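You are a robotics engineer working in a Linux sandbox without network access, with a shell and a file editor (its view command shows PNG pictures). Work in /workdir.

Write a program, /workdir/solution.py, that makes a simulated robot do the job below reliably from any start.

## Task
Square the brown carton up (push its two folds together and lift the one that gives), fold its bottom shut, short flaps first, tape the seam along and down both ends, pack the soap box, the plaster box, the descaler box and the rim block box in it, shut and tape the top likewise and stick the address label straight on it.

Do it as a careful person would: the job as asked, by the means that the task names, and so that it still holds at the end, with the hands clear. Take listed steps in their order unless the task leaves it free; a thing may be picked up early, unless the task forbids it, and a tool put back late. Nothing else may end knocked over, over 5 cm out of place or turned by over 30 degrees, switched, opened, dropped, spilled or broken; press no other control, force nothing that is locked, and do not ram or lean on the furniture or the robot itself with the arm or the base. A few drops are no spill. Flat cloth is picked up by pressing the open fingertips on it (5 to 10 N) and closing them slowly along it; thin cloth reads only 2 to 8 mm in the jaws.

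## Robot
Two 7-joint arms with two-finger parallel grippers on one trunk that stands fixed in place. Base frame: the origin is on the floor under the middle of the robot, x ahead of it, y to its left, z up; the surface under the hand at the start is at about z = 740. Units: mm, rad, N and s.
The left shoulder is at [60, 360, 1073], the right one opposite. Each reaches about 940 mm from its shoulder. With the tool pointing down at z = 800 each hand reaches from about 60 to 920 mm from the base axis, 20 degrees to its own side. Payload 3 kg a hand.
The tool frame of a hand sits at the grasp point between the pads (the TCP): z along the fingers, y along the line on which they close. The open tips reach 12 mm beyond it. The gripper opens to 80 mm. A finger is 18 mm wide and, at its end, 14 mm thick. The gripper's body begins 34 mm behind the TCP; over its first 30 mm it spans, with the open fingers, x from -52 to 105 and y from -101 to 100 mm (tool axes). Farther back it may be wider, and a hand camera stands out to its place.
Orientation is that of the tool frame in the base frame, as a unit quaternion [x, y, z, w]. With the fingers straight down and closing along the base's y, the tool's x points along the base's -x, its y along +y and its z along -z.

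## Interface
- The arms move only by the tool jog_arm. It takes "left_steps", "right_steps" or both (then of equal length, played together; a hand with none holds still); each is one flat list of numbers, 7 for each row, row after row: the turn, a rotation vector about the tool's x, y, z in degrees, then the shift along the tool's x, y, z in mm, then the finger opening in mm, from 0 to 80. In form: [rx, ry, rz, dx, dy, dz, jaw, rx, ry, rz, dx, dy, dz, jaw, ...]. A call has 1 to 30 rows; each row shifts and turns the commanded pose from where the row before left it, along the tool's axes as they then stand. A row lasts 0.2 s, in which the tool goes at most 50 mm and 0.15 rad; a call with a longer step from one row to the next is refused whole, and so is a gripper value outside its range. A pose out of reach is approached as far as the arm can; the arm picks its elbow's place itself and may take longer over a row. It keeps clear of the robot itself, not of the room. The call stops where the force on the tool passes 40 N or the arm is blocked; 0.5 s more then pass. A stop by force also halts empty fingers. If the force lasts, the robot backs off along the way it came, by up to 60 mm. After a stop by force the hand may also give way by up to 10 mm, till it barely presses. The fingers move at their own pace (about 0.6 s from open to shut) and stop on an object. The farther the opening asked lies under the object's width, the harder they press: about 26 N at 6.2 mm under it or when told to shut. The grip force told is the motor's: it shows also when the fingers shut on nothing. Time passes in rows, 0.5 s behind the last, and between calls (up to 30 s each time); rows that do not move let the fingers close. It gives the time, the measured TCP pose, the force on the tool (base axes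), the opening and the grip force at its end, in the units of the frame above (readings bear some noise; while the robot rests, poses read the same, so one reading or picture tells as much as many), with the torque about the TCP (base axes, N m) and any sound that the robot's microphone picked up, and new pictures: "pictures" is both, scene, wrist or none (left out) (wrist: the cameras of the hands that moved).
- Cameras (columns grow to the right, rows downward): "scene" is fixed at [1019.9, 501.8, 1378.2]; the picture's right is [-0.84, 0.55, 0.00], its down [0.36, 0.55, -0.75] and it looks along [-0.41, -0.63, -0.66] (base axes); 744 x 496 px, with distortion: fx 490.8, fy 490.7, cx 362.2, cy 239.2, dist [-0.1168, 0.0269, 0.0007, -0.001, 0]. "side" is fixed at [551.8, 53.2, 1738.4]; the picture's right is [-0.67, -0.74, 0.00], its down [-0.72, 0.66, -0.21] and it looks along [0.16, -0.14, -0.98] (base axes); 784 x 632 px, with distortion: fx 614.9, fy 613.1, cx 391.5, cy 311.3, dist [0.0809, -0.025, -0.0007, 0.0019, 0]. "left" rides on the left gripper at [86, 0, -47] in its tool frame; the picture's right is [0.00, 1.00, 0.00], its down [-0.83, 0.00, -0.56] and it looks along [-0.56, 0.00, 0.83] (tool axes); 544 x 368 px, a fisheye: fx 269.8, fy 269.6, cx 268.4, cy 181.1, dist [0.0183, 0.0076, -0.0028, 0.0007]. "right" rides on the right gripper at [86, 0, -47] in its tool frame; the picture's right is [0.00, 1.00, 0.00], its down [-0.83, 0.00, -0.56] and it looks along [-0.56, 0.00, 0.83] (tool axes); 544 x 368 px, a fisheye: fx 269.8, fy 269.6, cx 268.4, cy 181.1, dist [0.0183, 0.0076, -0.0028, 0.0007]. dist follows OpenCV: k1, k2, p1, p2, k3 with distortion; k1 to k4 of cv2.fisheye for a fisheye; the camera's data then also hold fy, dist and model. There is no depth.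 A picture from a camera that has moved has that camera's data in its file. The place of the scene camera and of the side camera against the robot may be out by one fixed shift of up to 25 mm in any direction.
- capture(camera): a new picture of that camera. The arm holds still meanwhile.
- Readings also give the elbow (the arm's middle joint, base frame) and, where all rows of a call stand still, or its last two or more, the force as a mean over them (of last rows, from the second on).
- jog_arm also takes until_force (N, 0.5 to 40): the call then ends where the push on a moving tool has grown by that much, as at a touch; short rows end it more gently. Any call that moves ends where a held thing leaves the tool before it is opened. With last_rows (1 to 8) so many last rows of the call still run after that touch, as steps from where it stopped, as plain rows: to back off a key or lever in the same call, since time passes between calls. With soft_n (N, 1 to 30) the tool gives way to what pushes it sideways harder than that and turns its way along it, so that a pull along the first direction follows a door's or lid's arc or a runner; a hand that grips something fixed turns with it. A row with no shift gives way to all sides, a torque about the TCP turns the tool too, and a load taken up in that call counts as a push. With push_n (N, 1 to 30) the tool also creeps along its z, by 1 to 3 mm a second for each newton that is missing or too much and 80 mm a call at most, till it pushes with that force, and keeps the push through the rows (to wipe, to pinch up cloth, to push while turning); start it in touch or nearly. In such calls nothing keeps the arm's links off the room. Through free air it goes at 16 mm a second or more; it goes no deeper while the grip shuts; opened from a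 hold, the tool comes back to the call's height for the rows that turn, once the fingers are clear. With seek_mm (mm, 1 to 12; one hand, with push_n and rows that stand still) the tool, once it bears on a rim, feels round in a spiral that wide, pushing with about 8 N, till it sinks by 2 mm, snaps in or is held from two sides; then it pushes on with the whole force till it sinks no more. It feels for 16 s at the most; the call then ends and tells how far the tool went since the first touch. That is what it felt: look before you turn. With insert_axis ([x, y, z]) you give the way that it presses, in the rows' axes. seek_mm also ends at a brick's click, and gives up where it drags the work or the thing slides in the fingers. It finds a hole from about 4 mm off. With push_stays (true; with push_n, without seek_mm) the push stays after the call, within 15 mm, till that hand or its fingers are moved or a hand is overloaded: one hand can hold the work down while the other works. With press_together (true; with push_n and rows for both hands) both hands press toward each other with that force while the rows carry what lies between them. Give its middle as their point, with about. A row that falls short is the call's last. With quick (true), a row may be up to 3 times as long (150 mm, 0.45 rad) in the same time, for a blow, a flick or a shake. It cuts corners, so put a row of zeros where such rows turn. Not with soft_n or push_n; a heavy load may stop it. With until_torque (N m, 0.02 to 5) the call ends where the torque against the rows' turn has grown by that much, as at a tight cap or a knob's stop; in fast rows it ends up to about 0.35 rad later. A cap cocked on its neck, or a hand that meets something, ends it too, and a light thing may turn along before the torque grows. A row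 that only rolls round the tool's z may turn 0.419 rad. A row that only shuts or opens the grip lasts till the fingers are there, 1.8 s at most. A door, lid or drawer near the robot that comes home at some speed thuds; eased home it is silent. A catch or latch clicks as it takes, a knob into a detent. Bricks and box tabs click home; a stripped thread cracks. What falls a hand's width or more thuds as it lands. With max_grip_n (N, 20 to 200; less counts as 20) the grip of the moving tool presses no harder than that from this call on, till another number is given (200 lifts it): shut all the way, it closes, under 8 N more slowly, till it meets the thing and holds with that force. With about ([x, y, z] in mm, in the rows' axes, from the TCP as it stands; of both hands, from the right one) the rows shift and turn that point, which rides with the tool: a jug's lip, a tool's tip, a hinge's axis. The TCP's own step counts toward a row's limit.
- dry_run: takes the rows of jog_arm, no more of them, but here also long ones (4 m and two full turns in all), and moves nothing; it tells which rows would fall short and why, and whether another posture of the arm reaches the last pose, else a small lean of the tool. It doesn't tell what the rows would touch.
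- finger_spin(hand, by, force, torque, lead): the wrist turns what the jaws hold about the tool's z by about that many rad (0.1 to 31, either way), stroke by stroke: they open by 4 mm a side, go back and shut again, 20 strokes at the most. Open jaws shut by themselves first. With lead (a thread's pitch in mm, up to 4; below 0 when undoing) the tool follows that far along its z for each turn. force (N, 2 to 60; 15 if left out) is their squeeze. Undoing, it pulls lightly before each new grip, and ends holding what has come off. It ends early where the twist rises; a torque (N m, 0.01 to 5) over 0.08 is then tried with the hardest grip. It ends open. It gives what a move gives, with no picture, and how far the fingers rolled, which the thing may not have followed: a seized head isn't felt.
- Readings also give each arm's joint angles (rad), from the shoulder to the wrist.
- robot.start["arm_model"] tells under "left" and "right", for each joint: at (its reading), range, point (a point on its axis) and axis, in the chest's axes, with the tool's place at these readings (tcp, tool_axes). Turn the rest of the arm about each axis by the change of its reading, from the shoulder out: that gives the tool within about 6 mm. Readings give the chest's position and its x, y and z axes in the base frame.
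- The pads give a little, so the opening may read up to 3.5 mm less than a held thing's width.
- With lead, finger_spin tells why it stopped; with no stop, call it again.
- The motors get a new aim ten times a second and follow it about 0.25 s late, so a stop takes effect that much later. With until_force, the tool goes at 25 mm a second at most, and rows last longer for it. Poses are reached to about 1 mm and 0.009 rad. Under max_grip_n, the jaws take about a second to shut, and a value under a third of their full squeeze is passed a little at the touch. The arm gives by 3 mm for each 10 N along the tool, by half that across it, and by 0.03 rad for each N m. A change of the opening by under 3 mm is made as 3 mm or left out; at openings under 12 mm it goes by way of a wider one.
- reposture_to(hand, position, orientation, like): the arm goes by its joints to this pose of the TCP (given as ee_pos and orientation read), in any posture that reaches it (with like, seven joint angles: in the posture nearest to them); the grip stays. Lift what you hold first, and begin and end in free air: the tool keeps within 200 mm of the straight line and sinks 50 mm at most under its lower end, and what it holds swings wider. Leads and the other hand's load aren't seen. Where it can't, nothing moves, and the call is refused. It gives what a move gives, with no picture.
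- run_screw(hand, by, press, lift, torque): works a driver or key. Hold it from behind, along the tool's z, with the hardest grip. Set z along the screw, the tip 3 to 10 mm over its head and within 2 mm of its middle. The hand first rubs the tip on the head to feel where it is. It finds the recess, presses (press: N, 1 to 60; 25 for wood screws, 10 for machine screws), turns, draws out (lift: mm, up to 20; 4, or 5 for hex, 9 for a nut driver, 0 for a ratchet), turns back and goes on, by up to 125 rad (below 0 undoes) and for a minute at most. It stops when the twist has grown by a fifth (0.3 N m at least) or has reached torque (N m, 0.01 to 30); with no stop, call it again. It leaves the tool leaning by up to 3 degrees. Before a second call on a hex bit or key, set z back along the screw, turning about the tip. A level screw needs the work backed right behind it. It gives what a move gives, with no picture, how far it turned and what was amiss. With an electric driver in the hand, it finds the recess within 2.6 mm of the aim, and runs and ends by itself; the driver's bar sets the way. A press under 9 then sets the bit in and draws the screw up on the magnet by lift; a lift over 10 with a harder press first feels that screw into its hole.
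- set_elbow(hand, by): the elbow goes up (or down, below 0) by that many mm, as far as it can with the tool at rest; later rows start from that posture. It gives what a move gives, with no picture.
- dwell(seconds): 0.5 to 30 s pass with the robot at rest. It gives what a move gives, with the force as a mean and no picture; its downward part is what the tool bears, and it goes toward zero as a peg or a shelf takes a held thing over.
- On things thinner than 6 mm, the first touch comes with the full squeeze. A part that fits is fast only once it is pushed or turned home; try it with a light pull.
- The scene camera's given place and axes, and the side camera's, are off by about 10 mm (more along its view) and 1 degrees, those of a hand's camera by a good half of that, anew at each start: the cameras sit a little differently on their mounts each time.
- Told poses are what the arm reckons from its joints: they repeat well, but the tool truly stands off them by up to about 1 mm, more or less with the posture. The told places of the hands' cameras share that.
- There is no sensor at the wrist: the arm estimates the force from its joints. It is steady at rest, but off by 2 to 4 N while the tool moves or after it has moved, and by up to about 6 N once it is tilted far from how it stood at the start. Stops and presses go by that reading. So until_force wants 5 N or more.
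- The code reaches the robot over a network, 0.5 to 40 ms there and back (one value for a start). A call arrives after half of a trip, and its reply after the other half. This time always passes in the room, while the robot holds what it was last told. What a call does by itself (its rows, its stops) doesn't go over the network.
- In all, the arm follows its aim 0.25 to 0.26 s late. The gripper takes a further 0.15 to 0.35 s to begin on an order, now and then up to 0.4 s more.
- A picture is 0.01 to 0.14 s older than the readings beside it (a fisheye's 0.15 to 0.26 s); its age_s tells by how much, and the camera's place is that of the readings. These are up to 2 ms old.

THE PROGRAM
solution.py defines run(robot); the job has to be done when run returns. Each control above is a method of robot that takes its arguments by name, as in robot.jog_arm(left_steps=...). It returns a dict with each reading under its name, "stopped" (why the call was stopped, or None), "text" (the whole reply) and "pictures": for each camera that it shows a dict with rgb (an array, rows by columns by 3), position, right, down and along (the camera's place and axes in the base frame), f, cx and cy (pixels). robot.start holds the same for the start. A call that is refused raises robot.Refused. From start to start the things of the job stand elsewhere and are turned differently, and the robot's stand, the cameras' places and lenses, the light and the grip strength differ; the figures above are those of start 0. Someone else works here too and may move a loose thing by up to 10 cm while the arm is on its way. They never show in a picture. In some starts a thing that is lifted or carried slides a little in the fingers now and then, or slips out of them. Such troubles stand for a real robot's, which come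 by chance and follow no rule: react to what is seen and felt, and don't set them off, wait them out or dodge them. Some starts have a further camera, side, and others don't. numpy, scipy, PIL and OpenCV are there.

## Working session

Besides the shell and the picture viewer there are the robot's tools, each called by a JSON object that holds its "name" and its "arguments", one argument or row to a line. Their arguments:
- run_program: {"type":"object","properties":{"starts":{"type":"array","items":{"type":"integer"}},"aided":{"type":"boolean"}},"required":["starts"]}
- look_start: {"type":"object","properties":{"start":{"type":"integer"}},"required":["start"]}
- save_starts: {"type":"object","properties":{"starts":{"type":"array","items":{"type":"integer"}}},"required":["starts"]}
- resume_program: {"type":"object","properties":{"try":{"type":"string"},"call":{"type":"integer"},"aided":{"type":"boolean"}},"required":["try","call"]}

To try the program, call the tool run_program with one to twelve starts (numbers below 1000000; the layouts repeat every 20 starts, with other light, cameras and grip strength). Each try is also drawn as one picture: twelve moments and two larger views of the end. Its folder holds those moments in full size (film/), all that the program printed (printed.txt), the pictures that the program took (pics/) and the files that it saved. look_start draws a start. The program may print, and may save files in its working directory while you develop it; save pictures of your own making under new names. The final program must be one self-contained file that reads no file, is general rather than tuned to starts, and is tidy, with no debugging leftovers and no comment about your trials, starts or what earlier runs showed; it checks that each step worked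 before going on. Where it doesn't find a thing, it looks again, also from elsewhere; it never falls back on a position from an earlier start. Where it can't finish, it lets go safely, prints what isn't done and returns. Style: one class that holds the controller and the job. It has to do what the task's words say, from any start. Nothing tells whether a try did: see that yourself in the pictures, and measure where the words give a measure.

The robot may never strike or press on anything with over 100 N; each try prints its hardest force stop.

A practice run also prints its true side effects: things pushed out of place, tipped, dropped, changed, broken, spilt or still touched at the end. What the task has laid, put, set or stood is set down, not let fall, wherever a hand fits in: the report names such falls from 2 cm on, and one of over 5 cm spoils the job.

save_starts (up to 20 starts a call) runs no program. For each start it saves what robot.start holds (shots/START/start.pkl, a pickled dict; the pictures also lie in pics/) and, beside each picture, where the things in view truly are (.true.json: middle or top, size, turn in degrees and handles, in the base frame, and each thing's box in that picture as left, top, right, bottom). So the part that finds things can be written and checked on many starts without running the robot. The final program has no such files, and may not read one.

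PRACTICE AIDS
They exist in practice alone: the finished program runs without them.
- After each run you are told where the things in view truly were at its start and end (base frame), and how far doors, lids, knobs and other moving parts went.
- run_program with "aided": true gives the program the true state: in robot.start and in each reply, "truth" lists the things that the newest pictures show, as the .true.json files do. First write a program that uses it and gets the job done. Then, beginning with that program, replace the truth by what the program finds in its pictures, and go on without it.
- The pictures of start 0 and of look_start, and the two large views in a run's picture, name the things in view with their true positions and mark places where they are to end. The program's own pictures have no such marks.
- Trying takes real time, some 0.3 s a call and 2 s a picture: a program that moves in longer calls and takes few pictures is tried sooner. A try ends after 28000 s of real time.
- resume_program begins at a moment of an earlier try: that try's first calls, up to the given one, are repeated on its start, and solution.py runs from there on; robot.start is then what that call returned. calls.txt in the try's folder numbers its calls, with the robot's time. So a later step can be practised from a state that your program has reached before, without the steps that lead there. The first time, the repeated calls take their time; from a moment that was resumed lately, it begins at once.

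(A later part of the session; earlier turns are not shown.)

```bash
cd /workdir && cat src/c_motion.py src/d_square.py
```

```text
def touching(point, axes, jaw, corner=0.0):
    """The pose that brings the finger tips, at this offset along the tool's x, to a point."""
    return point - axes @ vec(corner, 0, TIP), axes, jaw


def pressing(point, axes):
    """The pose that brings the lowest edge of the shut fingers to a point."""
    return touching(point - axes @ (vec(9, 14, 0) * np.sign(np.round(-axes[2], 1))), axes, 0)


def looking(x, y, z, yaw=0, pitch=0, roll=0):
    return vec(x, y, z), rot(Z, yaw) @ rot(Y, -pitch) @ rot(X, roll) @ DOWN, 80


def tipping(way, height):
    """How the top of a thing this high moves, near its front edge, while it tips over this way."""
    top = height * Z - 7 * way
    return [rot(np.cross(Z, way), angle) @ top - top for angle in (12, 24, 36, 48)]


def riding_flaps(half, rest, last):
    """Shift, height and opening of a hand whose fingers take two opposite flaps down without sliding.

    The flaps' folds are at -half and half, and they stand at the angles rest.
    """
    tracks = []
    for start in rest:
        radius = min(FLAP - 1, (half - 40 + BOARD * cos(start)) / sin(start))
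        angles = np.radians(np.linspace(90, min(start, 89), 20))
        tracks.append((radius * np.cos(angles) + BOARD * np.sin(angles), radius * np.sin(angles) - BOARD * np.cos(angles)))
    top = max(heights[-1] for heights, _ in tracks)
    for height in np.linspace(top + 12, last, int(top / 4) + 5):
        first, second = (np.interp(height + 2, *track) for track in tracks)
        yield (first - second) / 2, height, float(np.clip(2 * half - first - second, 22, 80))


TIP = 12
SHOULDER, REACH = {'left': vec(60, 360), 'right': vec(60, -360)}, 785
WORK_PLACE = vec(680, -183, -19)
LEANING = [rot(Z, yaw) @ rot(Y, -lean) @ turn
           for turn in (frame(-Z, Y), DOWN) for lean in (15, 25) for yaw in (0, -25, 25)]
HOME = {'left': vec(600, 90, 320), 'right': vec(600, -420, 320)}
POSTURE = {'left': (0.35, 0.2, 0.15, 1.9, 0, 1, 0.5), 'right': (-0.05, 0.2, -0.05, 1.9, 0, 1, -0.1)}


class CartonJob:
    """The two arms, their cameras and the steps of the job; a step that fails raises RuntimeError."""

    def __init__(self, robot):
        self.robot = robot
        self.reply = robot.start
        self.aim = {hand: self.pose(hand) for hand in HANDS}
        self.mount = {hand: np.zeros(6) for hand in HANDS}
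        self.ground = {}
        self.heard = []
        self.table = 740.0
        self.lying = None
        self.carton = None
        self.rim = None
        self.lower_flaps = 0
        self.gun_place = None
        self.gun_hold = None
        self.taped = False
        self.label = None
        self.taken_from = None
        self.carried = None
        self.packed = {}

    # ------------------------------------------------------------ moving

    def pose(self, hand):
        axes = Rotation.from_quat(self.reply[hand + '_orientation']).as_matrix()
        return vec(*self.reply[hand + '_ee_pos']), axes, float(np.clip(self.reply[hand + '_gripper_width'], 0, 80))

    def force(self, hand):
        return vec(*self.reply[hand + '_ft_force'])

    def move(self, left=None, right=None, step=40, turn=7.5, **options):
        """Take the hands through poses together, by at most step and turn a row.

        What a pose leaves out stays as it is.  Tells whether the end was reached; only a move with
        until_force may stop early.
        """
        routes = {hand: route if isinstance(route, list) else [route]
                  for hand, route in zip(HANDS, (left, right)) if route is not None}
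        paths = {hand: [self.aim[hand]] for hand in routes}
        for leg in range(max(map(len, routes.values()))):
            legs = {}
            for hand, route in routes.items():
                start, given = paths[hand][-1], route[min(leg, len(route) - 1)]
                end = [old if new is None else new for old, new in zip(start, (*given, None, None, None))]
                legs[hand] = start, end[0] - start[0], to_rotvec(start[1].T @ end[1]), end[2]
            count = math.ceil(max(max(norm(shift) / step, math.degrees(norm(twist)) / turn, 1)
                                  for _, shift, twist, _ in legs.values()) - 1e-6)
            for hand, (start, shift, twist, jaw) in legs.items():
                paths[hand] += [(start[0] + part * shift, start[1] @ from_rotvec(part * twist), jaw)
                                for part in np.arange(1, count + 1) / count]
        rows = len(next(iter(paths.values()))) - 1
        return all(self.play({hand: path[first:first + 31] for hand, path in paths.items()}, options)
                   for first in range(0, rows, 30))

    def play(self, paths, options):
        steps = {}
        for hand, path in paths.items():
            rows = [np.r_[np.degrees(to_rotvec(a[1].T @ b[1])), a[1].T @ (b[0] - a[0]), b[2]]
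                    for a, b in zip(path, path[1:])]
            steps[hand + '_steps'] = np.concatenate(rows).tolist()
        self.reply = self.robot.jog_arm(**steps, **options)
        text, stopped = self.reply['text'], self.reply['stopped']
        self.heard += [line for line in text.splitlines() if line.startswith('heard')]
        short = re.search(r'out of reach.*?row (\d+).*?short by ([\d.]+) mm and ([\d.]+) rad', text)
        for hand, path in paths.items():
            self.aim[hand] = (*self.pose(hand)[:2], path[-1][2]) if short or stopped else path[-1]
        if stopped and 'until_force' not in options:
            raise RuntimeError(stopped)
        if short and (float(short[2]) > 10 or float(short[3]) > 0.08):
            raise RuntimeError('a pose was out of reach')
        left_over = {hand: path[int(short[1]) + 1:] for hand, path in paths.items()} if short and not stopped else {}
        return self.move(**left_over, **options) if any(left_over.values()) else not stopped

    def wait(self, hand, rows, jaw=None, **options):
        self.move(**{hand: [(None, None, jaw)] * rows}, **options)

    def shut(self, hand, width, newtons):
        """Shut a hand gently on a thing of this width, and tell whether that is then between the fingers."""
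        self.wait(hand, 3, width + 5, max_grip_n=newtons)
        if not self.move(**{hand: [(None, None, 0)] * 5}, until_force=40):
            self.wait(hand, 5, 0)
        return abs(self.pose(hand)[2] - width + 1) < 5

    def holds(self, hand):
        return self.aim[hand][2] == 0 and self.pose(hand)[2] > 10

    def trim(self, *hands):
        """In free air: let the next move make up for how far these hands stand off their aim."""
        for hand in hands:
            (position, axes, _), (aimed, aimed_axes, jaw) = self.pose(hand), self.aim[hand]
            twist = from_rotvec(0.7 * to_rotvec(aimed_axes.T @ axes))
            self.aim[hand] = aimed + 0.8 * (position - aimed), aimed_axes @ twist, jaw

    def stroke(self, hand, pose, shifts):
        """Press the shut fingers on a thing whose top is at this pose, and take that through these shifts."""
        self.move(**{hand: [moved(pose, 200 * Z)] * 5 + [moved(pose, 65 * Z)]}, max_grip_n=200)
        self.trim(hand)
        if not self.move(**{hand: moved(pose, 10 * Z)}, step=5, until_force=10):
            raise RuntimeError('the fingers meet something on their way down')
        self.move(**{hand: moved(pose, -8 * Z)}, step=2, until_force=6)
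        touch = moved(self.aim[hand], -Z)
        self.move(**{hand: [touch] + [moved(touch, shift) for shift in shifts]}, step=5)
        self.move(**{hand: [moved(self.aim[hand], height * Z) for height in (20, 220)]})

    def rest(self, *hands):
        """Bring hands, which must have a free way, to their places over the table, with the elbows up."""
        poses = {hand: (HOME[hand] + self.table * Z, DOWN, 80) for hand in hands}
        self.move(**poses)
        for hand, (position, axes, _) in poses.items():
            if np.abs(vec(*self.reply[hand + '_joint angles']) - POSTURE[hand]).max() > 0.4:
                self.reply = self.robot.reposture_to(hand=hand, position=position.tolist(), like=list(POSTURE[hand]),
                                                     orientation=Rotation.from_matrix(axes).as_quat().tolist())
                self.aim[hand] = (*self.pose(hand)[:2], 80)
        self.trim(*hands)

    # ------------------------------------------------------------ seeing

    def look(self, *hands):
        self.move(**{hand: self.aim[hand] for hand in hands}, pictures='wrist')
        views = [make_view(self.reply['pictures'][hand], self.pose(hand), self.mount[hand]) for hand in hands]
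        for hand, view in zip(hands, views):
            if hand in self.ground:
                develop(view, self.ground[hand])
        return views

    def survey(self):
        """Look over the table from all sides, which tells how the cameras sit and how they show colours."""
        self.rest(*HANDS)
        views = {hand: [] for hand in HANDS}
        for left, right in (((560, 120, 1000, 0, 0), (560, -400, 1000, 0, 0)),
                            ((640, 260, 980, -55, -5), (660, -200, 980, -55, -5)),
                            ((700, 130, 1010, 0, -28), (700, -400, 1010, 0, -28)),
                            ((640, 20, 980, 50, 0), (640, -560, 980, 55, 0)),
                            ((640, 100, 900, 0, 22), (660, -400, 900, 0, 22)),
                            ((600, 100, 960, -20, 0, -25), (620, -420, 960, 20, 0, 25))):
            self.move(looking(*left), looking(*right))
            for hand, view in zip(HANDS, self.look(*HANDS)):
                views[hand].append(view)
        for hand in HANDS:
            self.mount[hand], agreeing = find_mount(views[hand])
            if agreeing < 60:
                raise RuntimeError('the pictures of the %s hand do not agree' % hand)
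            self.ground[hand] = table_colour(views[hand], self.table)
        self.rest(*HANDS)

    # ------------------------------------------------------------ squaring the carton up

    def find_flat(self):
        views = []
        for place in ((650, -290, self.table + 290, 0, -22), (660, -170, self.table + 270, -40, -12)):
            self.move(right=looking(*place))
            views += self.look('right')
        self.rest('right')
        guess = spot(views, 'brown', (LENGTH + WIDTH, HEIGHT + 2 * FLAP), self.table + 8, (480, 1020, -620, 100))
        if guess is None:
            raise RuntimeError('the flat carton is not to be seen')
        heading = guess[2] - 180
        wall = guess[:2] - WIDTH / 2 * (rot(Z, heading) @ X)[:2]
        self.lying, share = fit(lying_model(self.table), (*wall, heading, 2), (14, 14, 5, 0), views, 'brown')
        if share < 0.6:
            raise RuntimeError('the carton does not lie flat')

    def confirm_flat(self):
        """From just above its folds: see that there is still card close inside all four of its edges."""
        views, axes = self.look(*HANDS), rot(Z, self.lying[2])
        run, side = np.tile(np.linspace(-1, 1, 21), (2, 1)), np.outer((-1, 1), np.ones(21))
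        ring = np.stack([np.vstack([side, run]) * ((LENGTH + WIDTH) / 2 - 9) + WIDTH / 2,
                         np.vstack([run, side]) * (HEIGHT / 2 + FLAP - 9), np.full((4, 21), 8)], axis=-1)
        share, count = seen_share(views, [tint(view, 'brown') for view in views],
                                  vec(*self.lying[:2], self.table) + ring @ axes.T)
        if (share.sum(axis=1) < 0.7 * (count > 0).sum(axis=1)).any():
            raise RuntimeError('the flat carton is no longer there')

    def bring_flat(self):
        """Slide the flat carton, by its side edges, to where both hands reach its folds."""
        goal = vec(660, -176, -90)

        def grip(place, squeeze, height):
            along = rot(Z, place[2]) @ X
            away = np.cross(Z, along)
            wall = vec(place[0], place[1], self.table + height) - 93 * away
            return (touching(wall - (117 - squeeze) * along, rot(away, 4) @ frame(-Z, -along), 50, -9),
                    touching(wall + (288 - squeeze) * along, rot(away, -14) @ frame(-Z, along), 50, -9))

        for _ in range(4):
            self.find_flat()
            if norm(self.lying[:2] - goal[:2]) < 7 and abs(self.lying[2] - goal[2]) < 2.5:
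                return
            self.move(*grip(self.lying, -8, 90))
            self.move(*grip(self.lying, -8, 55))
            self.trim(*HANDS)
            self.confirm_flat()
            self.move(*grip(self.lying, -8, 2), step=10)
            self.move(*grip(self.lying, 4, 2), step=4)
            self.move_both([grip(self.lying[:3] + part * (goal - self.lying[:3]), 4, 2)
                            for part in (0.25, 0.5, 0.75, 1)], step=10, turn=1.5)
            self.move_both([grip(goal, -6, 3), grip(goal, -6, 130)], step=20)
            self.rest(*HANDS)
        raise RuntimeError('the flat carton does not slide into place')

    def move_both(self, pairs, **options):
        return self.move([pair[0] for pair in pairs], [pair[1] for pair in pairs], **options)

    def square_up(self):
        """Open the carton until it is square, take it between the hands and stand it up, bottom on top."""
        self.bring_flat()
        along = rot(Z, self.lying[2]) @ X
        away = np.cross(Z, along)
        hinge = vec(*self.lying[:2], self.table + BOARD) + LENGTH / 2 * along

        def tips(side, point, lean, corner=-9):
            return touching(point, rot(away, side * lean) @ frame(-Z, side * along), 50, corner)

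        def left(rise, lean, squeeze):
            return tips(-1, hinge + (LENGTH - squeeze) * (sin(rise) * Z - cos(rise) * along), lean)

        def right(rise, lean, squeeze, overlap=6):
            outward, under = cos(rise) * along + sin(rise) * Z, sin(rise) * along - cos(rise) * Z
            point = hinge + (WIDTH - squeeze) * outward
            point = point + rot(away, lean) @ (min(3, rise / 8) * along - overlap * Z)
            if rise > 30:
                point = point + under * max(0, BOARD - (point - hinge) @ under)
            return tips(1, point, lean)

        # Feel the table beside the folds, push the folds together and lift the right one.
        beside = moved(left(0, 5, -9), -BOARD * Z), moved(right(1.9, -5, -9), -3.1 * Z)
        self.move_both([[moved(pose, height * Z) for pose in beside] for height in (90, 55)])
        self.trim(*HANDS)
        self.confirm_flat()
        self.move(*[moved(pose, 6 * Z) for pose in beside], step=8)
        for depth in (3, 5, 7):
            self.move(*[moved(pose, -depth * Z) for pose in beside], step=3)
            self.note('touch', [(self.pose(h)[0][2] - pose[0][2], self.force(h)[2]) for h, pose in zip(HANDS, beside)])
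            if min(self.force(hand)[2] for hand in HANDS) > 6:
                break
        self.move(moved(left(0, 5, -9), -Z), right(1.9, -5, -9), step=3)
        self.note('beside', [(self.pose(h)[0][2] - pose[0][2], self.force(h)[2]) for h, pose in zip(HANDS, beside)])
        self.move(moved(left(0, 5, 11), -Z), right(1.9, -5, 11), step=5)
        self.move([moved(left(0, 5, squeeze), -Z) for squeeze in (11, 11, 10, 3)],
                  [right(6, -4, 11), right(12, 2, 11), right(22, 10, 9), right(36, 15, 2)], step=8)
        views = self.look(*HANDS)
        shut, opened = (judge(lying_model(self.table), np.r_[self.lying[:3], corner], views, 'brown')[0]
                        for corner in (2, 35))
        self.note('pop', shut, opened)
        if opened < shut:
            self.move(moved(left(0, 5, -9), 100 * Z), right(40, 15, -30))
            raise RuntimeError('the folds did not give')

        # Raise the left fold until the carton stands on a short wall, then push it square.
        self.move_both([(left(rise, min(45, 7 + 0.8 * rise), 1), right(other, lean, 1, 8))
                        for rise, other, lean in ((12, 42, 17), (25, 48, 19), (38, 54, 22), (52, 58, 28), (64, 62, 35))],
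                       step=10)
        self.move_both([(left(64, left_lean, 0), right(rise, lean, 1, 6 if rise > 5 else 4))
                        for left_lean, rise, lean in ((55, 45, 32), (68, 28, 27), (80, 12, 22), (90, 4, 20))], step=12)
        middle = hinge + WIDTH / 2 * along + 155 * Z

        def pusher(depth, up=0):
            return tips(-1, middle - (88.5 - depth) * along + up * Z, 90, 0)

        def plate(depth, up=0):
            return touching(middle + (88.5 - depth) * along + up * Z, frame(-along, -away), 80)

        def slant(corner):
            return cos(corner) / sin(corner)

        self.move([pusher(-103, 35), pusher(-164 * slant(63))], step=10)
        self.move(right=[tips(1, hinge + 188 * along + 25 * Z, 25), tips(1, hinge + 192 * along + 110 * Z, 50),
                         plate(-8, 35), plate(101 * slant(63) - 5)], step=15)
        self.move_both([(pusher(-164 * slant(corner)), plate(101 * slant(corner) - 3)) for corner in (70, 80, 90)],
                       step=10)
        self.move(pusher(5), plate(5), step=3)
        if (self.force('right') - self.force('left')) @ along < 8:
            raise RuntimeError('the carton is not between the hands')

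        def carry(point, turned, roll=0):
            tip = point - 83.5 * turned @ along - 9 * sin(roll) * turned @ along
            position, axes, jaw = plate(5)
            return (touching(tip, rot(Z, roll) @ turned @ pusher(5)[1], 50),
                    (point + turned @ (position - middle), turned @ axes, jaw))

        heading, roll = -20, 14
        swing = heading - 90 - self.lying[2]
        start = middle + 30 * Z
        goal = vec(686, -175, self.table + FLAP + HEIGHT / 2 - 1) + 35 * rot(Z, heading) @ X
        self.move_both([carry(start + part * (goal + 62 * Z - start),
                              rot(Z, part * (swing + roll)) @ rot(-along, 90 * part)) for part in np.linspace(0, 1, 7)],
                       step=15, turn=6)
        self.move_both([carry(goal + (62 - 52 * part) * Z, rot(Z, swing + roll * (1 - part)) @ rot(-along, 90),
                              roll * part) for part in (1 / 3, 2 / 3, 1)], step=10)
        holding = carry(goal, rot(Z, swing) @ rot(-along, 90), roll)
        self.move(*holding, step=4)
        out = rot(Z, heading) @ Y
        self.move(moved(holding[0], 15 * out), moved(holding[1], -15 * out), step=5)
        self.move(moved(holding[0], 30 * out + 150 * Z), moved(holding[1], -30 * out + 150 * Z))
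        self.rim, self.lower_flaps = self.table + FLAP + HEIGHT - 0.5, 0
        self.carton = vec(691, -177, heading, 90, 0, 0, 0, 0)
```

```bash
cd /workdir && cat src/e_flaps.py src/z_run.py dev.py; cat src/h_label.py
```

```text
    # ------------------------------------------------------------ folding flaps

    def place(self):
        """The middle of the standing carton's rim, and its directions: to its far end and to its left."""
        along = rot(Z, self.carton[2]) @ X
        return vec(*self.carton[:2], self.rim), along, np.cross(Z, along)

    def locate(self, views, drift=20, flaps=(8, 8, 8, 8), least=0.4):
        """Follow the standing carton, which is known within this drift and its flaps within these angles."""
        model = standing_model(self.rim, self.lower_flaps)
        span = (drift, drift, drift / 3, 2 if self.lower_flaps else drift / 3, *flaps)
        found, share = fit(model, self.carton, span, views, 'brown', [i for i in range(4, 8) if span[i] > 8])
        if share < least:
            raise RuntimeError('the carton is not where it should be')
        self.carton = found

    def review(self):
        """Look at the standing carton afresh, however far its flaps are folded."""
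        self.move(looking(560, 0, self.rim + 200, -45), looking(560, -330, self.rim + 200, 45))
        views, model = self.look(*HANDS), standing_model(self.rim, self.lower_flaps)
        fits = [fit(model, (*self.carton[:4], *flaps), (35, 35, 12, 5, 12, 12, 12, 12), views, 'brown', range(4, 8))[0]
                for flaps in FLAP_STAGES]
        self.carton = max(fits, key=lambda p: judge(model, p, views, 'brown')[0])
        self.locate(views, 8, (10, 10, 10, 10))
        self.rest(*HANDS)

    def straighten(self):
        """Slide the standing carton, between both hands, to where the tape gun reaches both of its ends."""
        def clamp(place, depth, up=0):
            along, left, _ = rot(Z, place[2]).T
            point = vec(*place[:2], self.rim - 28 + up) - 55 * along
            return [touching(point + side * (WIDTH / 2 + BOARD - depth) * left,
                             rot(along, -52 * side) @ frame(-Z, side * left), 80, -9) for side in (1, -1)]

        def in_place(slack):
            return norm((self.carton[:3] - WORK_PLACE) / (14, 14, 4)) < slack

        if in_place(1):
            return
        start = self.carton[:3].copy()
        self.rest(*HANDS)
        self.move_both([clamp(start, -50, 170), clamp(start, -35, 40)])
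        self.trim(*HANDS)
        self.move(*clamp(start, -10), step=15)
        self.move(*clamp(start, 7), step=3)
        self.note('clamp', self.force('left'), self.force('right'))
        self.move_both([clamp(start + part * (WORK_PLACE - start), 7) for part in (0.5, 1)], step=6, turn=1.5)
        self.move(*clamp(WORK_PLACE, -10), step=5)
        self.move_both([clamp(WORK_PLACE, -35, 40), clamp(WORK_PLACE, -50, 170)], step=25)
        self.carton[:3] = WORK_PLACE
        self.rest(*HANDS)
        self.review()
        if not in_place(1.4):
            raise RuntimeError('the carton does not slide into place')

    def fold_short_flaps(self):
        """Bend both short flaps far in, each with the inner finger of one hand, so that they stay down."""
        def pose(end, inward, up):
            centre, along, left = self.place()
            lean, jaw = rot(left, -12), 80 if end < 0 else 66
            point = centre + end * (LENGTH / 2 - inward) * along + (up - 4) * Z + end * (jaw / 2 + 14) * lean @ along
            return touching(point, lean @ frame(-Z, -end * left), jaw, 26)

        def bending(angle):
            if angle <= 90:
                return 46 * sin(angle) - BOARD * cos(angle), 50 * cos(angle) + BOARD * sin(angle)
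            lever = 32 - 0.16 * (angle - 90)
            return lever + 14, (lever * cos(angle) + BOARD) / sin(angle) - 0.15 * (angle - 90)

        centre, along, left = self.place()
        self.move((centre + 180 * left - 60 * along + 170 * Z, rot(along, -40) @ frame(-Z, left - along), 80),
                  (centre - 180 * left + 60 * along + 170 * Z, rot(along, 40) @ frame(-Z, -along), 80))
        self.locate(self.look(*HANDS), 30)
        self.taped = False
        self.move(pose(-1, -20, 125), pose(1, -14, 104))
        self.trim(*HANDS)
        self.locate(self.look(*HANDS), 6)
        self.move(pose(-1, -20, 55), pose(1, -14, 55), step=15)
        self.move_both([(pose(-1, *bending(angle)), pose(1, *bending(angle)))
                        for angle in (10, 30, 60, 90, 110, 120, 134)], step=8)
        self.move_both([(pose(-1, 39, 6), pose(1, 39, 6)), (pose(-1, 20, 45), pose(1, 20, 45)),
                        (pose(-1, -10, 125), pose(1, 0, 104))], step=12)
        self.carton[[5, 7]] = 62
        self.locate(self.look(*HANDS), 15, (8, 15, 8, 15))
        if self.carton[[5, 7]].min() < 55:
            raise RuntimeError('a short flap springs back too far')

    def fold_long_flaps(self):
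        """While the right hand keeps the short flaps down, fold the long ones over them by their edges."""
        def pose(side, inward, up, lean, offset, overlap=0):
            centre, along, left = self.place()
            axes = rot(along, -side * lean) @ frame(-Z, left)
            point = centre + offset * along + side * (WIDTH / 2 - inward) * left + up * Z + overlap * axes[:, 2]
            return touching(point, axes, 80, 9 * side)

        def on_edge(side, angle, press):
            return pose(side, 85 * sin(angle) - BOARD * cos(angle), 85 * cos(angle) + BOARD * sin(angle) - press,
                        np.interp(angle, (15, 80), (90, 58)), -145, 16)

        def keeper(shift, up, jaw=80, sideways=-4):
            centre, along, left = self.place()
            point = centre + shift * along + sideways * left + up * Z
            return touching(point, rot(along, 30) @ frame(-Z, left), jaw, -9)

        def bend(hand, side, first, last):
            self.move(**{hand: [on_edge(side, angle, 4) for angle in np.linspace(first, last, 6)]}, step=5)

        def land(hand, side):
            angle = self.carton[5 + side] if self.carton[5 + side] > 12 else 0
            self.move(**{hand: on_edge(side, angle, -18)}, step=20)
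            self.trim(hand)
            self.move(**{hand: on_edge(side, angle, -2)}, step=5)
            self.move(**{hand: on_edge(side, angle, 4)}, step=2)
            return angle

        centre, along, left = self.place()
        self.move([pose(1, -70, 170, 30, -125), pose(1, -110, 110, 60, -125)])
        if self.carton[6] < 30:
            self.move(right=[(centre - 40 * left + 190 * Z, rot(along, 15) @ frame(-Z, -along), 80),
                             keeper(0, 170, 80, 5)])
            self.locate(self.look(*HANDS), 6, (4, 10, 4, 10))
            self.move(right=[keeper(0, 130, 80, 5), keeper(0, 70)], step=25)
            self.trim('right')
            self.move(right=[keeper(*point) for point in riding_flaps(LENGTH / 2, self.carton[[7, 5]], -8)], step=8)
            self.carton[[5, 7]] = 91
            self.locate(self.look(*HANDS), 15, (6, 0, 6, 0))
            self.move(pose(1, -50, 125, 80, -135))
            bend('left', 1, land('left', 1), 45)
            out = self.aim['right'][1][:, 2]
            self.move(right=[moved(self.aim['right'], -30 * out), moved(self.aim['right'], -120 * out),
                             pose(-1, -30, 130, 70, -100), on_edge(-1, 0, -25)], step=15)
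            bend('left', 1, 52, 86)
            self.move([on_edge(1, angle, 0) for angle in (70, 55, 40)]
                      + [on_edge(1, 30, -50), pose(1, -80, 130, 50, -125)], step=12)
            self.carton[5:] = 88, 40, 88
        else:
            self.move(right=[pose(-1, -60, 170, 45, -100), on_edge(-1, 0, -25)], step=25)
        self.locate(self.look(*HANDS), 12, (6, 6, 12, 6))
        bend('right', -1, land('right', -1), 45)
        bend('right', -1, 52, 86)
        self.move(right=[on_edge(-1, angle, 0) for angle in (70, 55, 40)] + [on_edge(-1, 30, -60)], step=12)
        self.move(right=[pose(-1, -60, 170, 45, -100)])
        self.rest(*HANDS)
        self.review()
        if self.carton[[4, 6]].min() < 28:
            raise RuntimeError('a long flap springs back too far')

    # ------------------------------------------------------------ the job

    def withdraw(self):
        """Back both hands off what they touch, put back what they hold, and bring them to rest."""
        ups = {}
        for hand in HANDS:
            position, axes, _ = self.pose(hand)
            self.aim[hand] = position, axes, self.aim[hand][2]
            if hand == 'left' or not self.holds(hand):
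                stretched = self.reply[hand + '_joint angles'][3] < 0.9
                inward = 40 * stretched * unit(vec(*(SHOULDER[hand] - position[:2]), 0))
                back = position - 20 * axes[:, 2] + inward
                ups[hand] = (vec(*(back + inward)[:2], max(back[2], self.table + 300, (self.rim or 0) + 120)),)
                with suppress(RuntimeError):
                    self.move(**{hand: [(back,), ups[hand]]}, step=15)
        self.move(**ups, step=15)
        if self.holds('left'):
            self.move([moved(self.taken_from[:2], height * Z) for height in (220, 20)], step=25)
            self.move(self.taken_from[:2], step=4, until_force=10)
            self.wait('left', 4, self.taken_from[2])
            self.move(moved(self.taken_from, 220 * Z))
        if self.holds('right'):
            self.return_gun()
        self.rest(*HANDS)

    def attempt(self, step, tries):
        """Try a step until it works, and tell whether it did."""
        for tried in range(tries):
            try:
                if tried:
                    self.withdraw()
                if tried and self.carton is not None:
                    self.review()
                step()
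                return True
            except (RuntimeError, self.robot.Refused) as trouble:
                print('Trouble:', trouble)
                self.note('TROUBLE', str(trouble))
        with suppress(RuntimeError, self.robot.Refused):
            self.withdraw()
        return False

    def steps(self):
        """What is to be done, how, and how often that may be tried."""
        def closing(end):
            return [('fold the short %s flaps' % end, self.fold_short_flaps, 3),
                    ('fold the long %s flaps' % end, self.fold_long_flaps, 3), ('tape the ' + end, self.tape, 6)]

        return [('look over the table', self.survey, 2), ('square the carton up', self.square_up, 4),
                *closing('bottom'), ('turn the carton over', self.turn_over, 2),
                *[('pack the ' + name, partial(self.pack_on_pile if i else self.pack_at_end, name), 6)
                  for i, name in enumerate(BOXES)],
                ('slide the carton out', self.slide_out, 3), *closing('top'),
                ('peel the label', self.peel_label, 3), ('stick the label on', self.lay_label, 1),
                ('put the tape gun back', self.tidy_gun, 3)]

    def run(self):
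        steps = self.steps()
        while steps and self.attempt(*steps[0][1:]):
            steps.pop(0)
        print('Not done: ' + ', '.join(name for name, *_ in steps) if steps else 'The job is done.')


def run(robot):
    CartonJob(robot).run()


# ======================= development harness (not part of the final file)
import sys, pickle, traceback
from PIL import Image, ImageDraw
LOG = open('log.txt', 'w'); TRUTH = {}; NOW = {'n': 0, 'k': 0}
def log(*a): print(*a, file=LOG, flush=True)
def fm(v, n=0): return ','.join(f'{x:.{n}f}' for x in np.ravel(v))
def caller():
    f = sys._getframe(2)
    while f.f_code.co_name in ('play', 'move', 'move_both', '<genexpr>', '<listcomp>', 'wait', 'look', 'call', 'fit'): f = f.f_back
    return f'{f.f_code.co_name}:{f.f_lineno}'
def truth_line():
    T = {n: t for n, (t, k) in TRUTH.items() if k >= NOW['n'] - 1}
    k = lambda n: n[0].replace('b', 'k') + {'wall': 'W', 'bottom': 'B', 'top': 'T'}[n.split()[1]]
    s = ' '.join(sorted((f"{k(n)}{a['now']:.0f}" for n, a in T.items() if 'now' in a), key=lambda x: x[1] + x[0]))
    if 'carton' in T:
        c = T['carton']; s += f" fw={fm(c['centre'])}/{c['yaw']:.0f}/{c['tilt']}"
        if 'back wall' in T: s += ' c=' + fm((vec(*c['centre']) + T['back wall']['centre'])[:2] / 2, 1)
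    return s
class Proxy:
    def __init__(s, robot): s.r = robot; s.start = robot.start; s.Refused = robot.Refused; s.job = None
    def __getattr__(s, name):
        def call(**k):
            r = getattr(s.r, name)(**k); NOW['n'] += 1
            if k.get('pictures') and DEV.get('side') and s.start.get('truth') is not None:
                r['truth'] = (r.get('truth') or []) + (s.r.capture(camera='side' if 'side' in s.start['pictures'] else 'scene').get('truth') or []); NOW['n'] += 1
            for t in r.get('truth') or []: TRUTH[t['name'].replace('brown carton ', '').replace('brown ', '')] = (t, NOW['n'])
            if 'clock' not in r or 'left_ee_pos' not in r: return r
            t = f"[{NOW['n']}] {r['clock']:.0f}s {caller()}" + (' STOP:' + r['stopped'][:110] if r['stopped'] else '')
            for h in HANDS:
                if h + '_steps' in k or k.get('hand') == h:
                    t += f" |{h[0]} {fm(r[h + '_ee_pos'])} F{fm(r[h + '_ft_force'])} w{r[h + '_gripper_width']:.0f} q{fm(r[h + '_joint angles'], 1)}"
            extra = [l for l in r['text'].split('\n') if l and not l.startswith(('clock', 'left_', 'right_', 'left joints', 'right joints', 'chest', 'truth', 'stops so far', 'stopped'))]
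            log(t + (' ! ' + ' | '.join(extra)[:200] if extra else '') + ' TR ' + truth_line())
            return r
        return call
real_fit = fit
def fit(model, guess, span, views, colour, scan=()):
    p, q = real_fit(model, guess, span, views, colour, scan); NOW['k'] += 1
    if not caller().startswith(('review', 'find_gun')): log(f"  FIT{NOW['k']} {caller()} {colour} {fm(p, 1)} q{q:.2f} from {fm(guess)}", *[f"{n}={fm(t['centre'])}/{t['yaw']}" for n, (t, k) in TRUTH.items() if k >= NOW['n'] - 1 and n in {'blue': ['descaler box'], 'green': ['plaster box'], 'yellow': ['rim block box'], 'purple': ['soap box'], 'red or orange': ['red tape gun'], 'white': ['address label']}.get(colour, [])], 'TR ' + truth_line() if colour == 'brown' else '')
    for i, v in enumerate(views[-3:] if sys._getframe(1).f_code.co_name not in ('review', '<listcomp>', 'find_gun') else []):
        im = Image.fromarray(v.rgb); d = ImageDraw.Draw(im); _, px, n, sd = visible_edges(model(p), v)
        for a, s in zip(px, sd): d.point(tuple(a + .5), fill=(255, 0, 0) if s else (0, 255, 255))
        im.save(f"fit{NOW['k']:03d}_{i}.png")
    pickle.dump((guess, span, colour, [{k: x for k, x in vars(v).items() if k not in ('colours', 'edges', 'tints')} | {'ground': (log_colours(v) - v.colours)[0, 0]} for v in views]), open(f"fit{NOW['k']:03d}.pkl", 'wb'))
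    return p, q
CartonJob.note = lambda s, *a: log('  NOTE', *[x if isinstance(x, str) else fm(x, 1) for x in a])
def gun_truth(job):
    for t in job.robot.r.capture(camera='scene').get('truth') or []:
        if t['name'] == 'red tape gun':
            p, R, _ = job.pose('right'); c, h = R.T @ (vec(*t['centre']) - p), R.T @ (vec(*t['handles'][0]) - p)
            log('  NOTE gun in tool: centre', fm(c, 1), 'handle', fm(h, 1), 'pitch', fm(math.degrees(math.atan2(c[2] - h[2], h[0] - c[0])), 1), 'yaw', t['yaw'], 'tilt', t['tilt'])
    NOW['n'] += 1
def run(robot):
    job = CartonJob(Proxy(robot)); states = {}; first = 0
    if 'state' in DEV:
        first, NOW['n'], state = pickle.loads(DEV['state']); vars(job).update(state); job.reply = robot.start
    for i, (name, step, tries) in list(enumerate(job.steps()))[first:DEV.get('end', 99)]:
        log('==', i, name)
        try:
            if not job.attempt(step, min(tries, DEV.get('tries', 9))): raise RuntimeError('gave up')
        except Exception as e:
            log('FAILED', traceback.format_exc()[-700:] if not isinstance(e, RuntimeError) else e)
            break
        states[i + 1] = (i + 1, NOW['n'], pickle.loads(pickle.dumps({k: v for k, v in vars(job).items() if k not in ('robot', 'reply')})))
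        pickle.dump(states, open('states.pkl', 'wb')); log('== done; resume step', i + 1, 'at call', NOW['n'])
    if 'after' in globals(): after(job)
    job.robot.capture(camera='scene')

    # ------------------------------------------------------------ the label

    def peel_label(self):
        """Pinch the label's free end from the front and peel it off its feeder."""
        def pose(forward, up, jaw):
            out = rot(Z, self.label[2]) @ X
            point = vec(*self.label[:2], self.table + FEEDER_HEIGHT + up) + (forward + 17 - LABEL[0] / 2) * out
            return touching(point, frame(out - Z, np.cross(Z, out)), jaw)

        self.look_round('label')
        self.move([pose(-60, 160, 40), pose(-45, 30, 40)])
        self.trim('left')
        close, share = fit(level_model(LABEL, self.table + FEEDER_HEIGHT), self.label, (8, 8, 3), self.look('left'),
                           'white')
        if share < 0.5 or norm(close - self.label) > 6:
            raise RuntimeError('the label is no longer there')
        self.move([pose(-40, 0, 40), pose(0, 0, 40)], step=10, max_grip_n=200)
        self.move([pose(0, 0, 0)] * 2 + [pose(2, 6, 0), pose(3, 10, 0)] + [pose(3, 10, 0)] * 3)
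        self.move([pose(4, 20, 0), pose(12, 45, 0), pose(28, 78, 0), pose(22, 115, 0)], step=5)
        self.move(pose(-60, 170, 0), step=15)
        if judge(level_model(LABEL, self.table + FEEDER_HEIGHT), close, self.look('left'), 'white')[1] > 0.4:
            raise RuntimeError('the label stays on its feeder')

    def lay_label(self):
        """Let the label's hanging end down on the left flap, lay the rest after it and press it on."""
        def pose(x, z, tilt, jaw=0):
            axes = frame(cos(tilt) * along - sin(tilt) * Z, left)
            point = centre + x * along + 44 * left + (3 + z) * Z + min(jaw, 4) * (sin(tilt) * along + cos(tilt) * Z)
            return touching(point, axes, jaw)

        def finger(x, up):
            return pressing(centre + x * along + 44 * left + (3 + up) * Z, rot(left, -25) @ frame(-Z, left))

        centre, along, left = self.place()
        self.move([pose(-10, 150, 45), pose(0, 110, 45)], step=15)
        self.trim('left')
        self.move([pose(*point) for point in ((0, 95, 45), (-2, 80, 45), (-8, 70, 45), (-18, 55, 48), (-28, 35, 52),
                                              (-33, 19, 60))], step=4)
        self.move([pose(-33, 19, 60, 14)] * 4)
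        self.move([pose(x, z, 60, 14) for x, z in ((-50, 20), (-70, 22), (-90, 50))], step=4)
        self.move([finger(-40, 90)])
        found, share = fit(level_model(LABEL, self.rim + 3), (*(centre + 20 * along + 44 * left)[:2], self.carton[2]),
                           (25, 25, 8), self.look('left'), 'white')
        if share < 0.4:
            raise RuntimeError('the label does not lie on the carton')
        middle = (vec(*found[:2], 0) - centre) @ along
        for x in (38, 0, -38):
            self.move(finger(middle + x, 15), step=15)
            self.move([finger(middle + x, -4)] * 4, step=4)
            self.note('dab', self.force('left'))
            self.move(finger(middle + x, 25), step=10)
        self.move([finger(middle, 90)])
        self.move((None, None, 80))
        found, share = fit(level_model(LABEL, self.rim + 3), found, (10, 10, 5), self.look('left'), 'white')
        self.rest('left')
        if share < 0.7 or abs(found[2] - self.carton[2]) > 5:
            raise RuntimeError('the label is not flat and straight')
```

```bash
cd /workdir && cat src/f_tape.py
```

```text
    # ------------------------------------------------------------ taping

    def find_gun(self):
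        """Where the tape gun lies; if it has fallen on an edge, it is tipped flat again first."""
        views = []
        for place in ((600, -480, self.table + 270, -20, -10), (660, -560, self.table + 250, 20, -10)):
            self.move(right=looking(*place))
            views += self.look('right')
        found = []
        for (height, turn), back in product(GUN_STANCES, (0, 180)):
            model = resting_gun(self.table, height, turn)
            guess = spot(views, 'red', (128, 24), self.table + height + 11, (560, 1000, -800, -380))
            if guess is None:
                raise RuntimeError('the tape gun is not to be seen')
            place, _ = fit(model, guess - (0, 0, back), (12, 12, 8), views, GUN_COLOUR)
            found.append((judge(model, place, views, GUN_COLOUR)[0], place, model(place)[1]))
        _, place, (_, roll, axes) = max(found, key=lambda entry: entry[0])
        if axes[2, 2] < 0.5:
            way, top = -axes[:, 2], roll + 53.5 * Z
            self.stroke('right', pressing(top + 17 * way, rot(Z, place[2]) @ rot(Y, -20) @ DOWN),
                        tipping(way, top[2] - self.table))
            raise RuntimeError('the tape gun did not lie flat')
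        return place

    def holding_gun(self, position, axes, jaw=0):
        """The right hand's pose that has the tape gun here."""
        offset, turn = self.gun_hold
        return position - axes @ turn.T @ offset, axes @ turn.T, jaw

    def over_gun(self, place, up, jaw=0):
        return self.holding_gun(vec(*place[:2], self.table + GUN_HEIGHT + up), rot(Z, place[2]), jaw)

    def take_gun(self):
        """Take the tape gun by its handle, leaning so that its butt comes to rest under the camera."""
        self.gun_hold = GUN_HAND.T @ -GUN_GRASP, GUN_HAND.T
        place = self.find_gun()
        self.move(right=self.over_gun(place, 75, 60))
        self.trim('right')
        close, share = fit(resting_gun(self.table, *GUN_STANCES[0]), place, (8, 8, 3), self.look('right'), GUN_COLOUR)
        if share < 0.5 or norm((close - place) * (0.5, 1, 1)) > 6:
            raise RuntimeError('the tape gun is no longer there')
        self.move(right=[self.over_gun(place, 45, 44), self.over_gun(place, 0, 44)], step=15, max_grip_n=200)
        if self.gun_place is None:
            self.gun_place = place
        if not self.shut('right', 23, 200):
            raise RuntimeError('the tape gun is not between the fingers')
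        self.move(right=self.over_gun(place, 150), step=15)
        self.move(right=(vec(690, -520, self.table + 270),), step=15)
        gun_truth(self)

    def rolling(self, x, z, tilt, side=0):
        """The right hand's pose that has the gun's roller here on the carton, its handle raised by tilt."""
        centre, along, left = self.place()
        axes = frame(-left, cos(tilt) * along - sin(tilt) * Z)
        return self.holding_gun(centre + x * along + side * left + z * Z - axes @ ROLLER, axes)

    def roller(self):
        """Where the gun's roller is: along the carton, to its left and over its rim."""
        (position, axes, _), (offset, turn) = self.pose('right'), self.gun_hold
        return (position + axes @ (offset + turn @ ROLLER) - self.place()[0]) @ rot(Z, self.carton[2])

    def roll(self, *path, step=4):
        """Take the roller through these places, and tell what was heard meanwhile."""
        self.heard = []
        self.move(right=[self.rolling(*point) for point in path], step=step, turn=3 if step < 10 else 5)
        return ' '.join(self.heard)

    def measure_gun(self):
        """Hold the gun over the seam and see from the near end how it lies in the fingers."""
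        def held(p):
            axes = tool_axes @ turn @ from_rotvec(np.radians(p[3:]))
            return position + axes @ (turn.T @ offset + p[:3]), axes

        centre, along, left = self.place()
        self.roll((100, 110, 80, -130), (140, 95, 80), step=25)
        self.move((centre - 110 * along + 190 * Z, rot(left, -50) @ frame(-Z, -along), 80))
        views = self.look('left')
        (position, tool_axes, _), (offset, turn) = self.pose('right'), self.gun_hold
        found, share = fit(lambda p: gun_parts(*held(p)), np.zeros(6), (12, 1, 6, 1, 7, 2), views, GUN_COLOUR)
        if share < 0.5:
            raise RuntimeError('the tape gun is not in the hand as it should be')
        origin, axes = held(found)
        self.gun_hold = tool_axes.T @ (origin - position), tool_axes.T @ axes
        gun_truth(self)
        return views

    def bear_down(self, idle):
        """Press the left fingers on the flaps until these are shut and the carton cannot slide."""
        for _ in range(3):
            position, axes, _ = self.pose('left')
            high = (position + axes @ vec(9, 0, TIP))[2] - self.rim - 2.2
            force = self.force('left')[2] - idle
            deeper = max(1.3 * high, (19 - force) / 2)
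            if deeper < 1 or force > 27:
                return
            self.move(moved(self.aim['left'], -min(deeper, 6) * Z), step=3)

    def hold_flaps(self, views):
        """Press both long flaps shut near the carton's near end, with a left finger on each."""
        def pose(shift, up, jaw, lean=15):
            centre, along, left = self.place()
            return touching(centre - 70 * along + shift * left + up * Z, rot(left, -lean) @ frame(-Z, -along), jaw, 9)

        self.move(pose(0, 130, 80))
        self.trim('left')
        self.locate(views + self.look('left'), 12, (12, 0, 12, 0))
        idle = self.force('left')[2]
        self.move([pose(*point) for point in riding_flaps(WIDTH / 2, self.carton[[4, 6]], -3)], step=8)
        self.bear_down(idle)
        self.carton[4:] = 90
        self.locate(self.look('left'), 8, (3, 0, 3, 0), 0.3)
        position, axes, jaw = self.aim['left']
        tips, tilted = position + axes @ vec(9, 0, TIP), rot(axes[:, 1], -15) @ axes
        self.move(touching(tips, tilted, jaw, 9), turn=3)

    def start_tape(self):
        """Dab the tape's end on the far wall, briskly because the gun slowly gives way in the fingers."""
        self.roll((160, 60, 90), (160, -46, 100), step=25)
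        self.trim('right')
        self.roll((150, -46, 98), step=10)
        for z in (-46, -37, -26, -8):
            for depth in (117, 111):
                if 'rip' in self.roll(*[(x, z, 98) for x in (150, 150, depth, depth, depth, 150)], step=45):
                    break

    def end_tape(self):
        """Press the tape down the near wall, gently so that the carton stays, and tilt the blade into it."""
        self.roll((-135, 25, 40), (-156, 25, 34), (-156, -8, 27), step=10)
        for z in (-8, -20, -29, -37, -45):
            self.roll((-146, z, 27), step=10)
            self.move(right=self.rolling(-114, z, 27), step=3, until_force=8)
            self.move(right=self.rolling(-146, z, 27), step=12)
            if z < -30 and 'snap' in ' '.join(self.heard):
                break
        self.roll((-146, -40, 27), (-124, -40, 27))
        for tilt in (35, 45, 55):
            if 'snap' in self.roll((-124, -40, tilt)):
                break
        self.roll((-160, -40, 50), (-190, -20, 55), step=8)

    def feel_top(self, x, tilt):
        """Let the roller down on the seam, and allow for how far the gun has crept out of the fingers."""
        self.roll((150, 45, 90), (x, 45, tilt), step=10)
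        idle = self.force('right')[2]
        self.move(right=self.rolling(x, 0, tilt), step=2, until_force=8)
        self.wait('right', 2)
        pressing = self.force('right')[2] - idle
        creep = self.pose('right')[0][2] + pressing / 2.5 - self.rolling(x, BOARD + 12, tilt)[0][2]
        self.note('creep', creep, pressing)
        offset, turn = self.gun_hold
        self.gun_hold = offset + creep * turn[:, 0], turn

    def tape_seam(self):
        """Lay tape up the far end, along the seam and down the near end, and cut it."""
        def holder(x, y, up):
            return touching(centre + x * along + y * left + up * Z, rot(along, -45) @ frame(-Z, left), 80, 9)

        self.hold_flaps(self.measure_gun())
        centre, along, left = self.place()
        self.start_tape()
        self.feel_top(107, 80)
        self.roll((107, 9, 80), (-5, 8, 80), step=6)

        # The flaps are held by tape now, so the left hand makes way and only keeps the carton still.
        self.move(moved(self.aim['left'], 25 * Z), step=5)
        self.move([moved(self.aim['left'], 35 * Z - 40 * along + 30 * left),
                   (centre - 120 * along + 170 * left + 90 * Z, rot(along, -30) @ frame(-Z, left - along), 80),
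                   holder(-30, 80, 45), holder(-30, 48, 15)])
        self.trim('left')
        idle = self.force('left')[2]
        self.move(holder(-30, 48, -5), step=3)
        self.bear_down(idle)
        self.roll((-60, 4, 62), (-112, -2, 46), (-124, 0, 44), step=6)
        self.end_tape()
        self.taped = True
        self.move(moved(self.aim['left'], 80 * Z))
        gun_truth(self)

    def return_gun(self):
        place, (x, side, _) = self.gun_place, self.roller()
        if side > -150:
            self.roll((1.05 * x, 95, 75, side - 30), (np.clip(x, -120, 100), 110, 80, -200), step=25)
        self.move(right=[(vec(690, -520, self.table + 310), *self.over_gun(place, 0)[1:]),
                         self.over_gun(place, 100), self.over_gun(place, 25)], step=25, turn=5)
        self.move(right=self.over_gun(place, 0), step=4)
        self.wait('right', 3, 44)
        self.gun_place = None
        self.move(right=self.over_gun(place, 150, 44), step=25)
        self.rest(*HANDS)

    def bare_length(self, views):
        """How much of the tape's way, along the seam and down both ends, has the hue of the card beside it."""
        centre, along, left = self.place()
        ways = [(end * along, centre + end * (LENGTH / 2 + BOARD) * along - np.outer(range(12, 48, 2), Z))
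                for end in (1, -1)] + [(Z, centre + BOARD * Z + np.outer(range(-108, 109, 2), along))]
        across = np.outer((-14, -10, -6, 6, 10, 14, -52, -46, -40, 40, 46, 52), left)
        bare = 0
        for normal, points in ways:
            contrast = np.zeros(len(points))
            for view in views:
                pixels = project(view, points[:, None] + across)
                hues = lookup(view.colours, pixels)[..., :2]
                change = np.linalg.norm(np.median(hues[:, :6], axis=1) - np.median(hues[:, 6:], axis=1), axis=1)
                shown = lookup(view.free, pixels).all(axis=1) & ((view.origin - points) @ normal > 0)
                contrast = np.maximum(contrast, shown * change)
            self.note('contrast', 100 * contrast[::1 if len(points) < 30 else 8])
            bare += 2 * int((contrast < 0.07).sum())
        return bare

    def check_tape(self):
        centre, along, left = self.place()
        self.move((centre - 150 * along + 20 * left + 90 * Z, rot(left, -10) @ frame(-Z, -along), 80))
        views = self.look('left')
        self.rest('left')
        self.move(right=[(centre + 60 * along - 200 * left + 150 * Z, frame(-Z, -left), 80),
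                         (centre + 130 * along - 90 * left + 110 * Z, rot(along, 10) @ frame(-Z, along - left), 80)])
        views += self.look('right')
        self.move(right=(centre + 60 * along - 200 * left + 150 * Z, frame(-Z, -left), 80))
        self.rest('right')
        self.locate(views, 15, (0, 0, 0, 0))
        self.taped = self.bare_length(views) <= 4
        if not self.taped:
            raise RuntimeError('the tape does not cover the seam and both ends')

    def tape(self):
        if not self.taped:
            self.straighten()
            self.take_gun()
            self.tape_seam()
            self.return_gun()
        self.check_tape()

    def tidy_gun(self):
        """Put the tape gun back in its place if it slipped from the fingers on its way there."""
        if self.gun_place is not None:
            self.take_gun()
            self.return_gun()

    # ------------------------------------------------------------ turning the carton over

    def quarter_turn(self, start, heading, end, last_heading, leans):
        """Take the carton between the hands at start, tip it away from the robot and set it down at end."""
        def clamp(point, axes, depth):
            along, left, _ = axes.T
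            return [touching(point + side * (88.5 - depth) * left,
                             frame(sin(lean) * along - side * cos(lean) * left, -along), 50, 9 if lean else 0)
                    for side, lean in zip((1, -1), leans)]

        def carried(part):
            point = start + part * (end - start)
            point[2] = self.table + 16 + (end[2] - self.table) * sin(90 * part) + (start[2] - self.table) * cos(90 * part)
            return clamp(point, rot(Z, heading + part * (last_heading - heading)) @ rot(Y, 90 * part), 5)

        first, last = rot(Z, heading), rot(Z, last_heading) @ rot(Y, 90)
        if self.aim['left'][1][2, 2] < -0.9:
            self.move_both([clamp(start + 120 * Z, first, -70), clamp(start + 20 * Z, first, -30)], step=25)
        self.move(*clamp(start, first, -12), step=25)
        self.trim(*HANDS)
        self.move(*clamp(start, first, 5), step=3)
        self.note('clamp', (self.force('left') - self.force('right')) @ first[:, 1])
        if (self.force('left') - self.force('right')) @ first[:, 1] < 8:
            raise RuntimeError('the carton is not between the hands')
        self.move_both([carried(part) for part in np.linspace(0, 1, 10)], step=20, turn=6)
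        self.move(*clamp(end, last, 5), step=4)
        self.move(*clamp(end, last, -25), step=6)

    def turn_over(self):
        """Stand the carton on its taped bottom, by two quarter turns."""
        centre, along, _ = self.place()
        table = self.table
        self.quarter_turn(vec(*centre[:2], table + 143) - 50 * along, self.carton[2], vec(645, -165, table + 173.5), 0,
                          (20, 0))
        goal, heading = vec(636, -146, table + 85), -19
        self.quarter_turn(vec(606.5, -165, table + 150), 0, goal + 26.5 * rot(Z, heading) @ X, heading, (20, 10))
        out = rot(Z, heading) @ Y
        self.move(moved(self.aim['left'], 35 * out + 180 * Z), moved(self.aim['right'], -35 * out + 180 * Z))
        self.rim, self.lower_flaps = table + HEIGHT + 1, 90
        self.carton = vec(*goal[:2], heading, 90, 0, 0, 0, 0)
        self.rest(*HANDS)
        self.review()
        if self.carton[4:].max() > 25:
            raise RuntimeError('the carton does not stand open')
```

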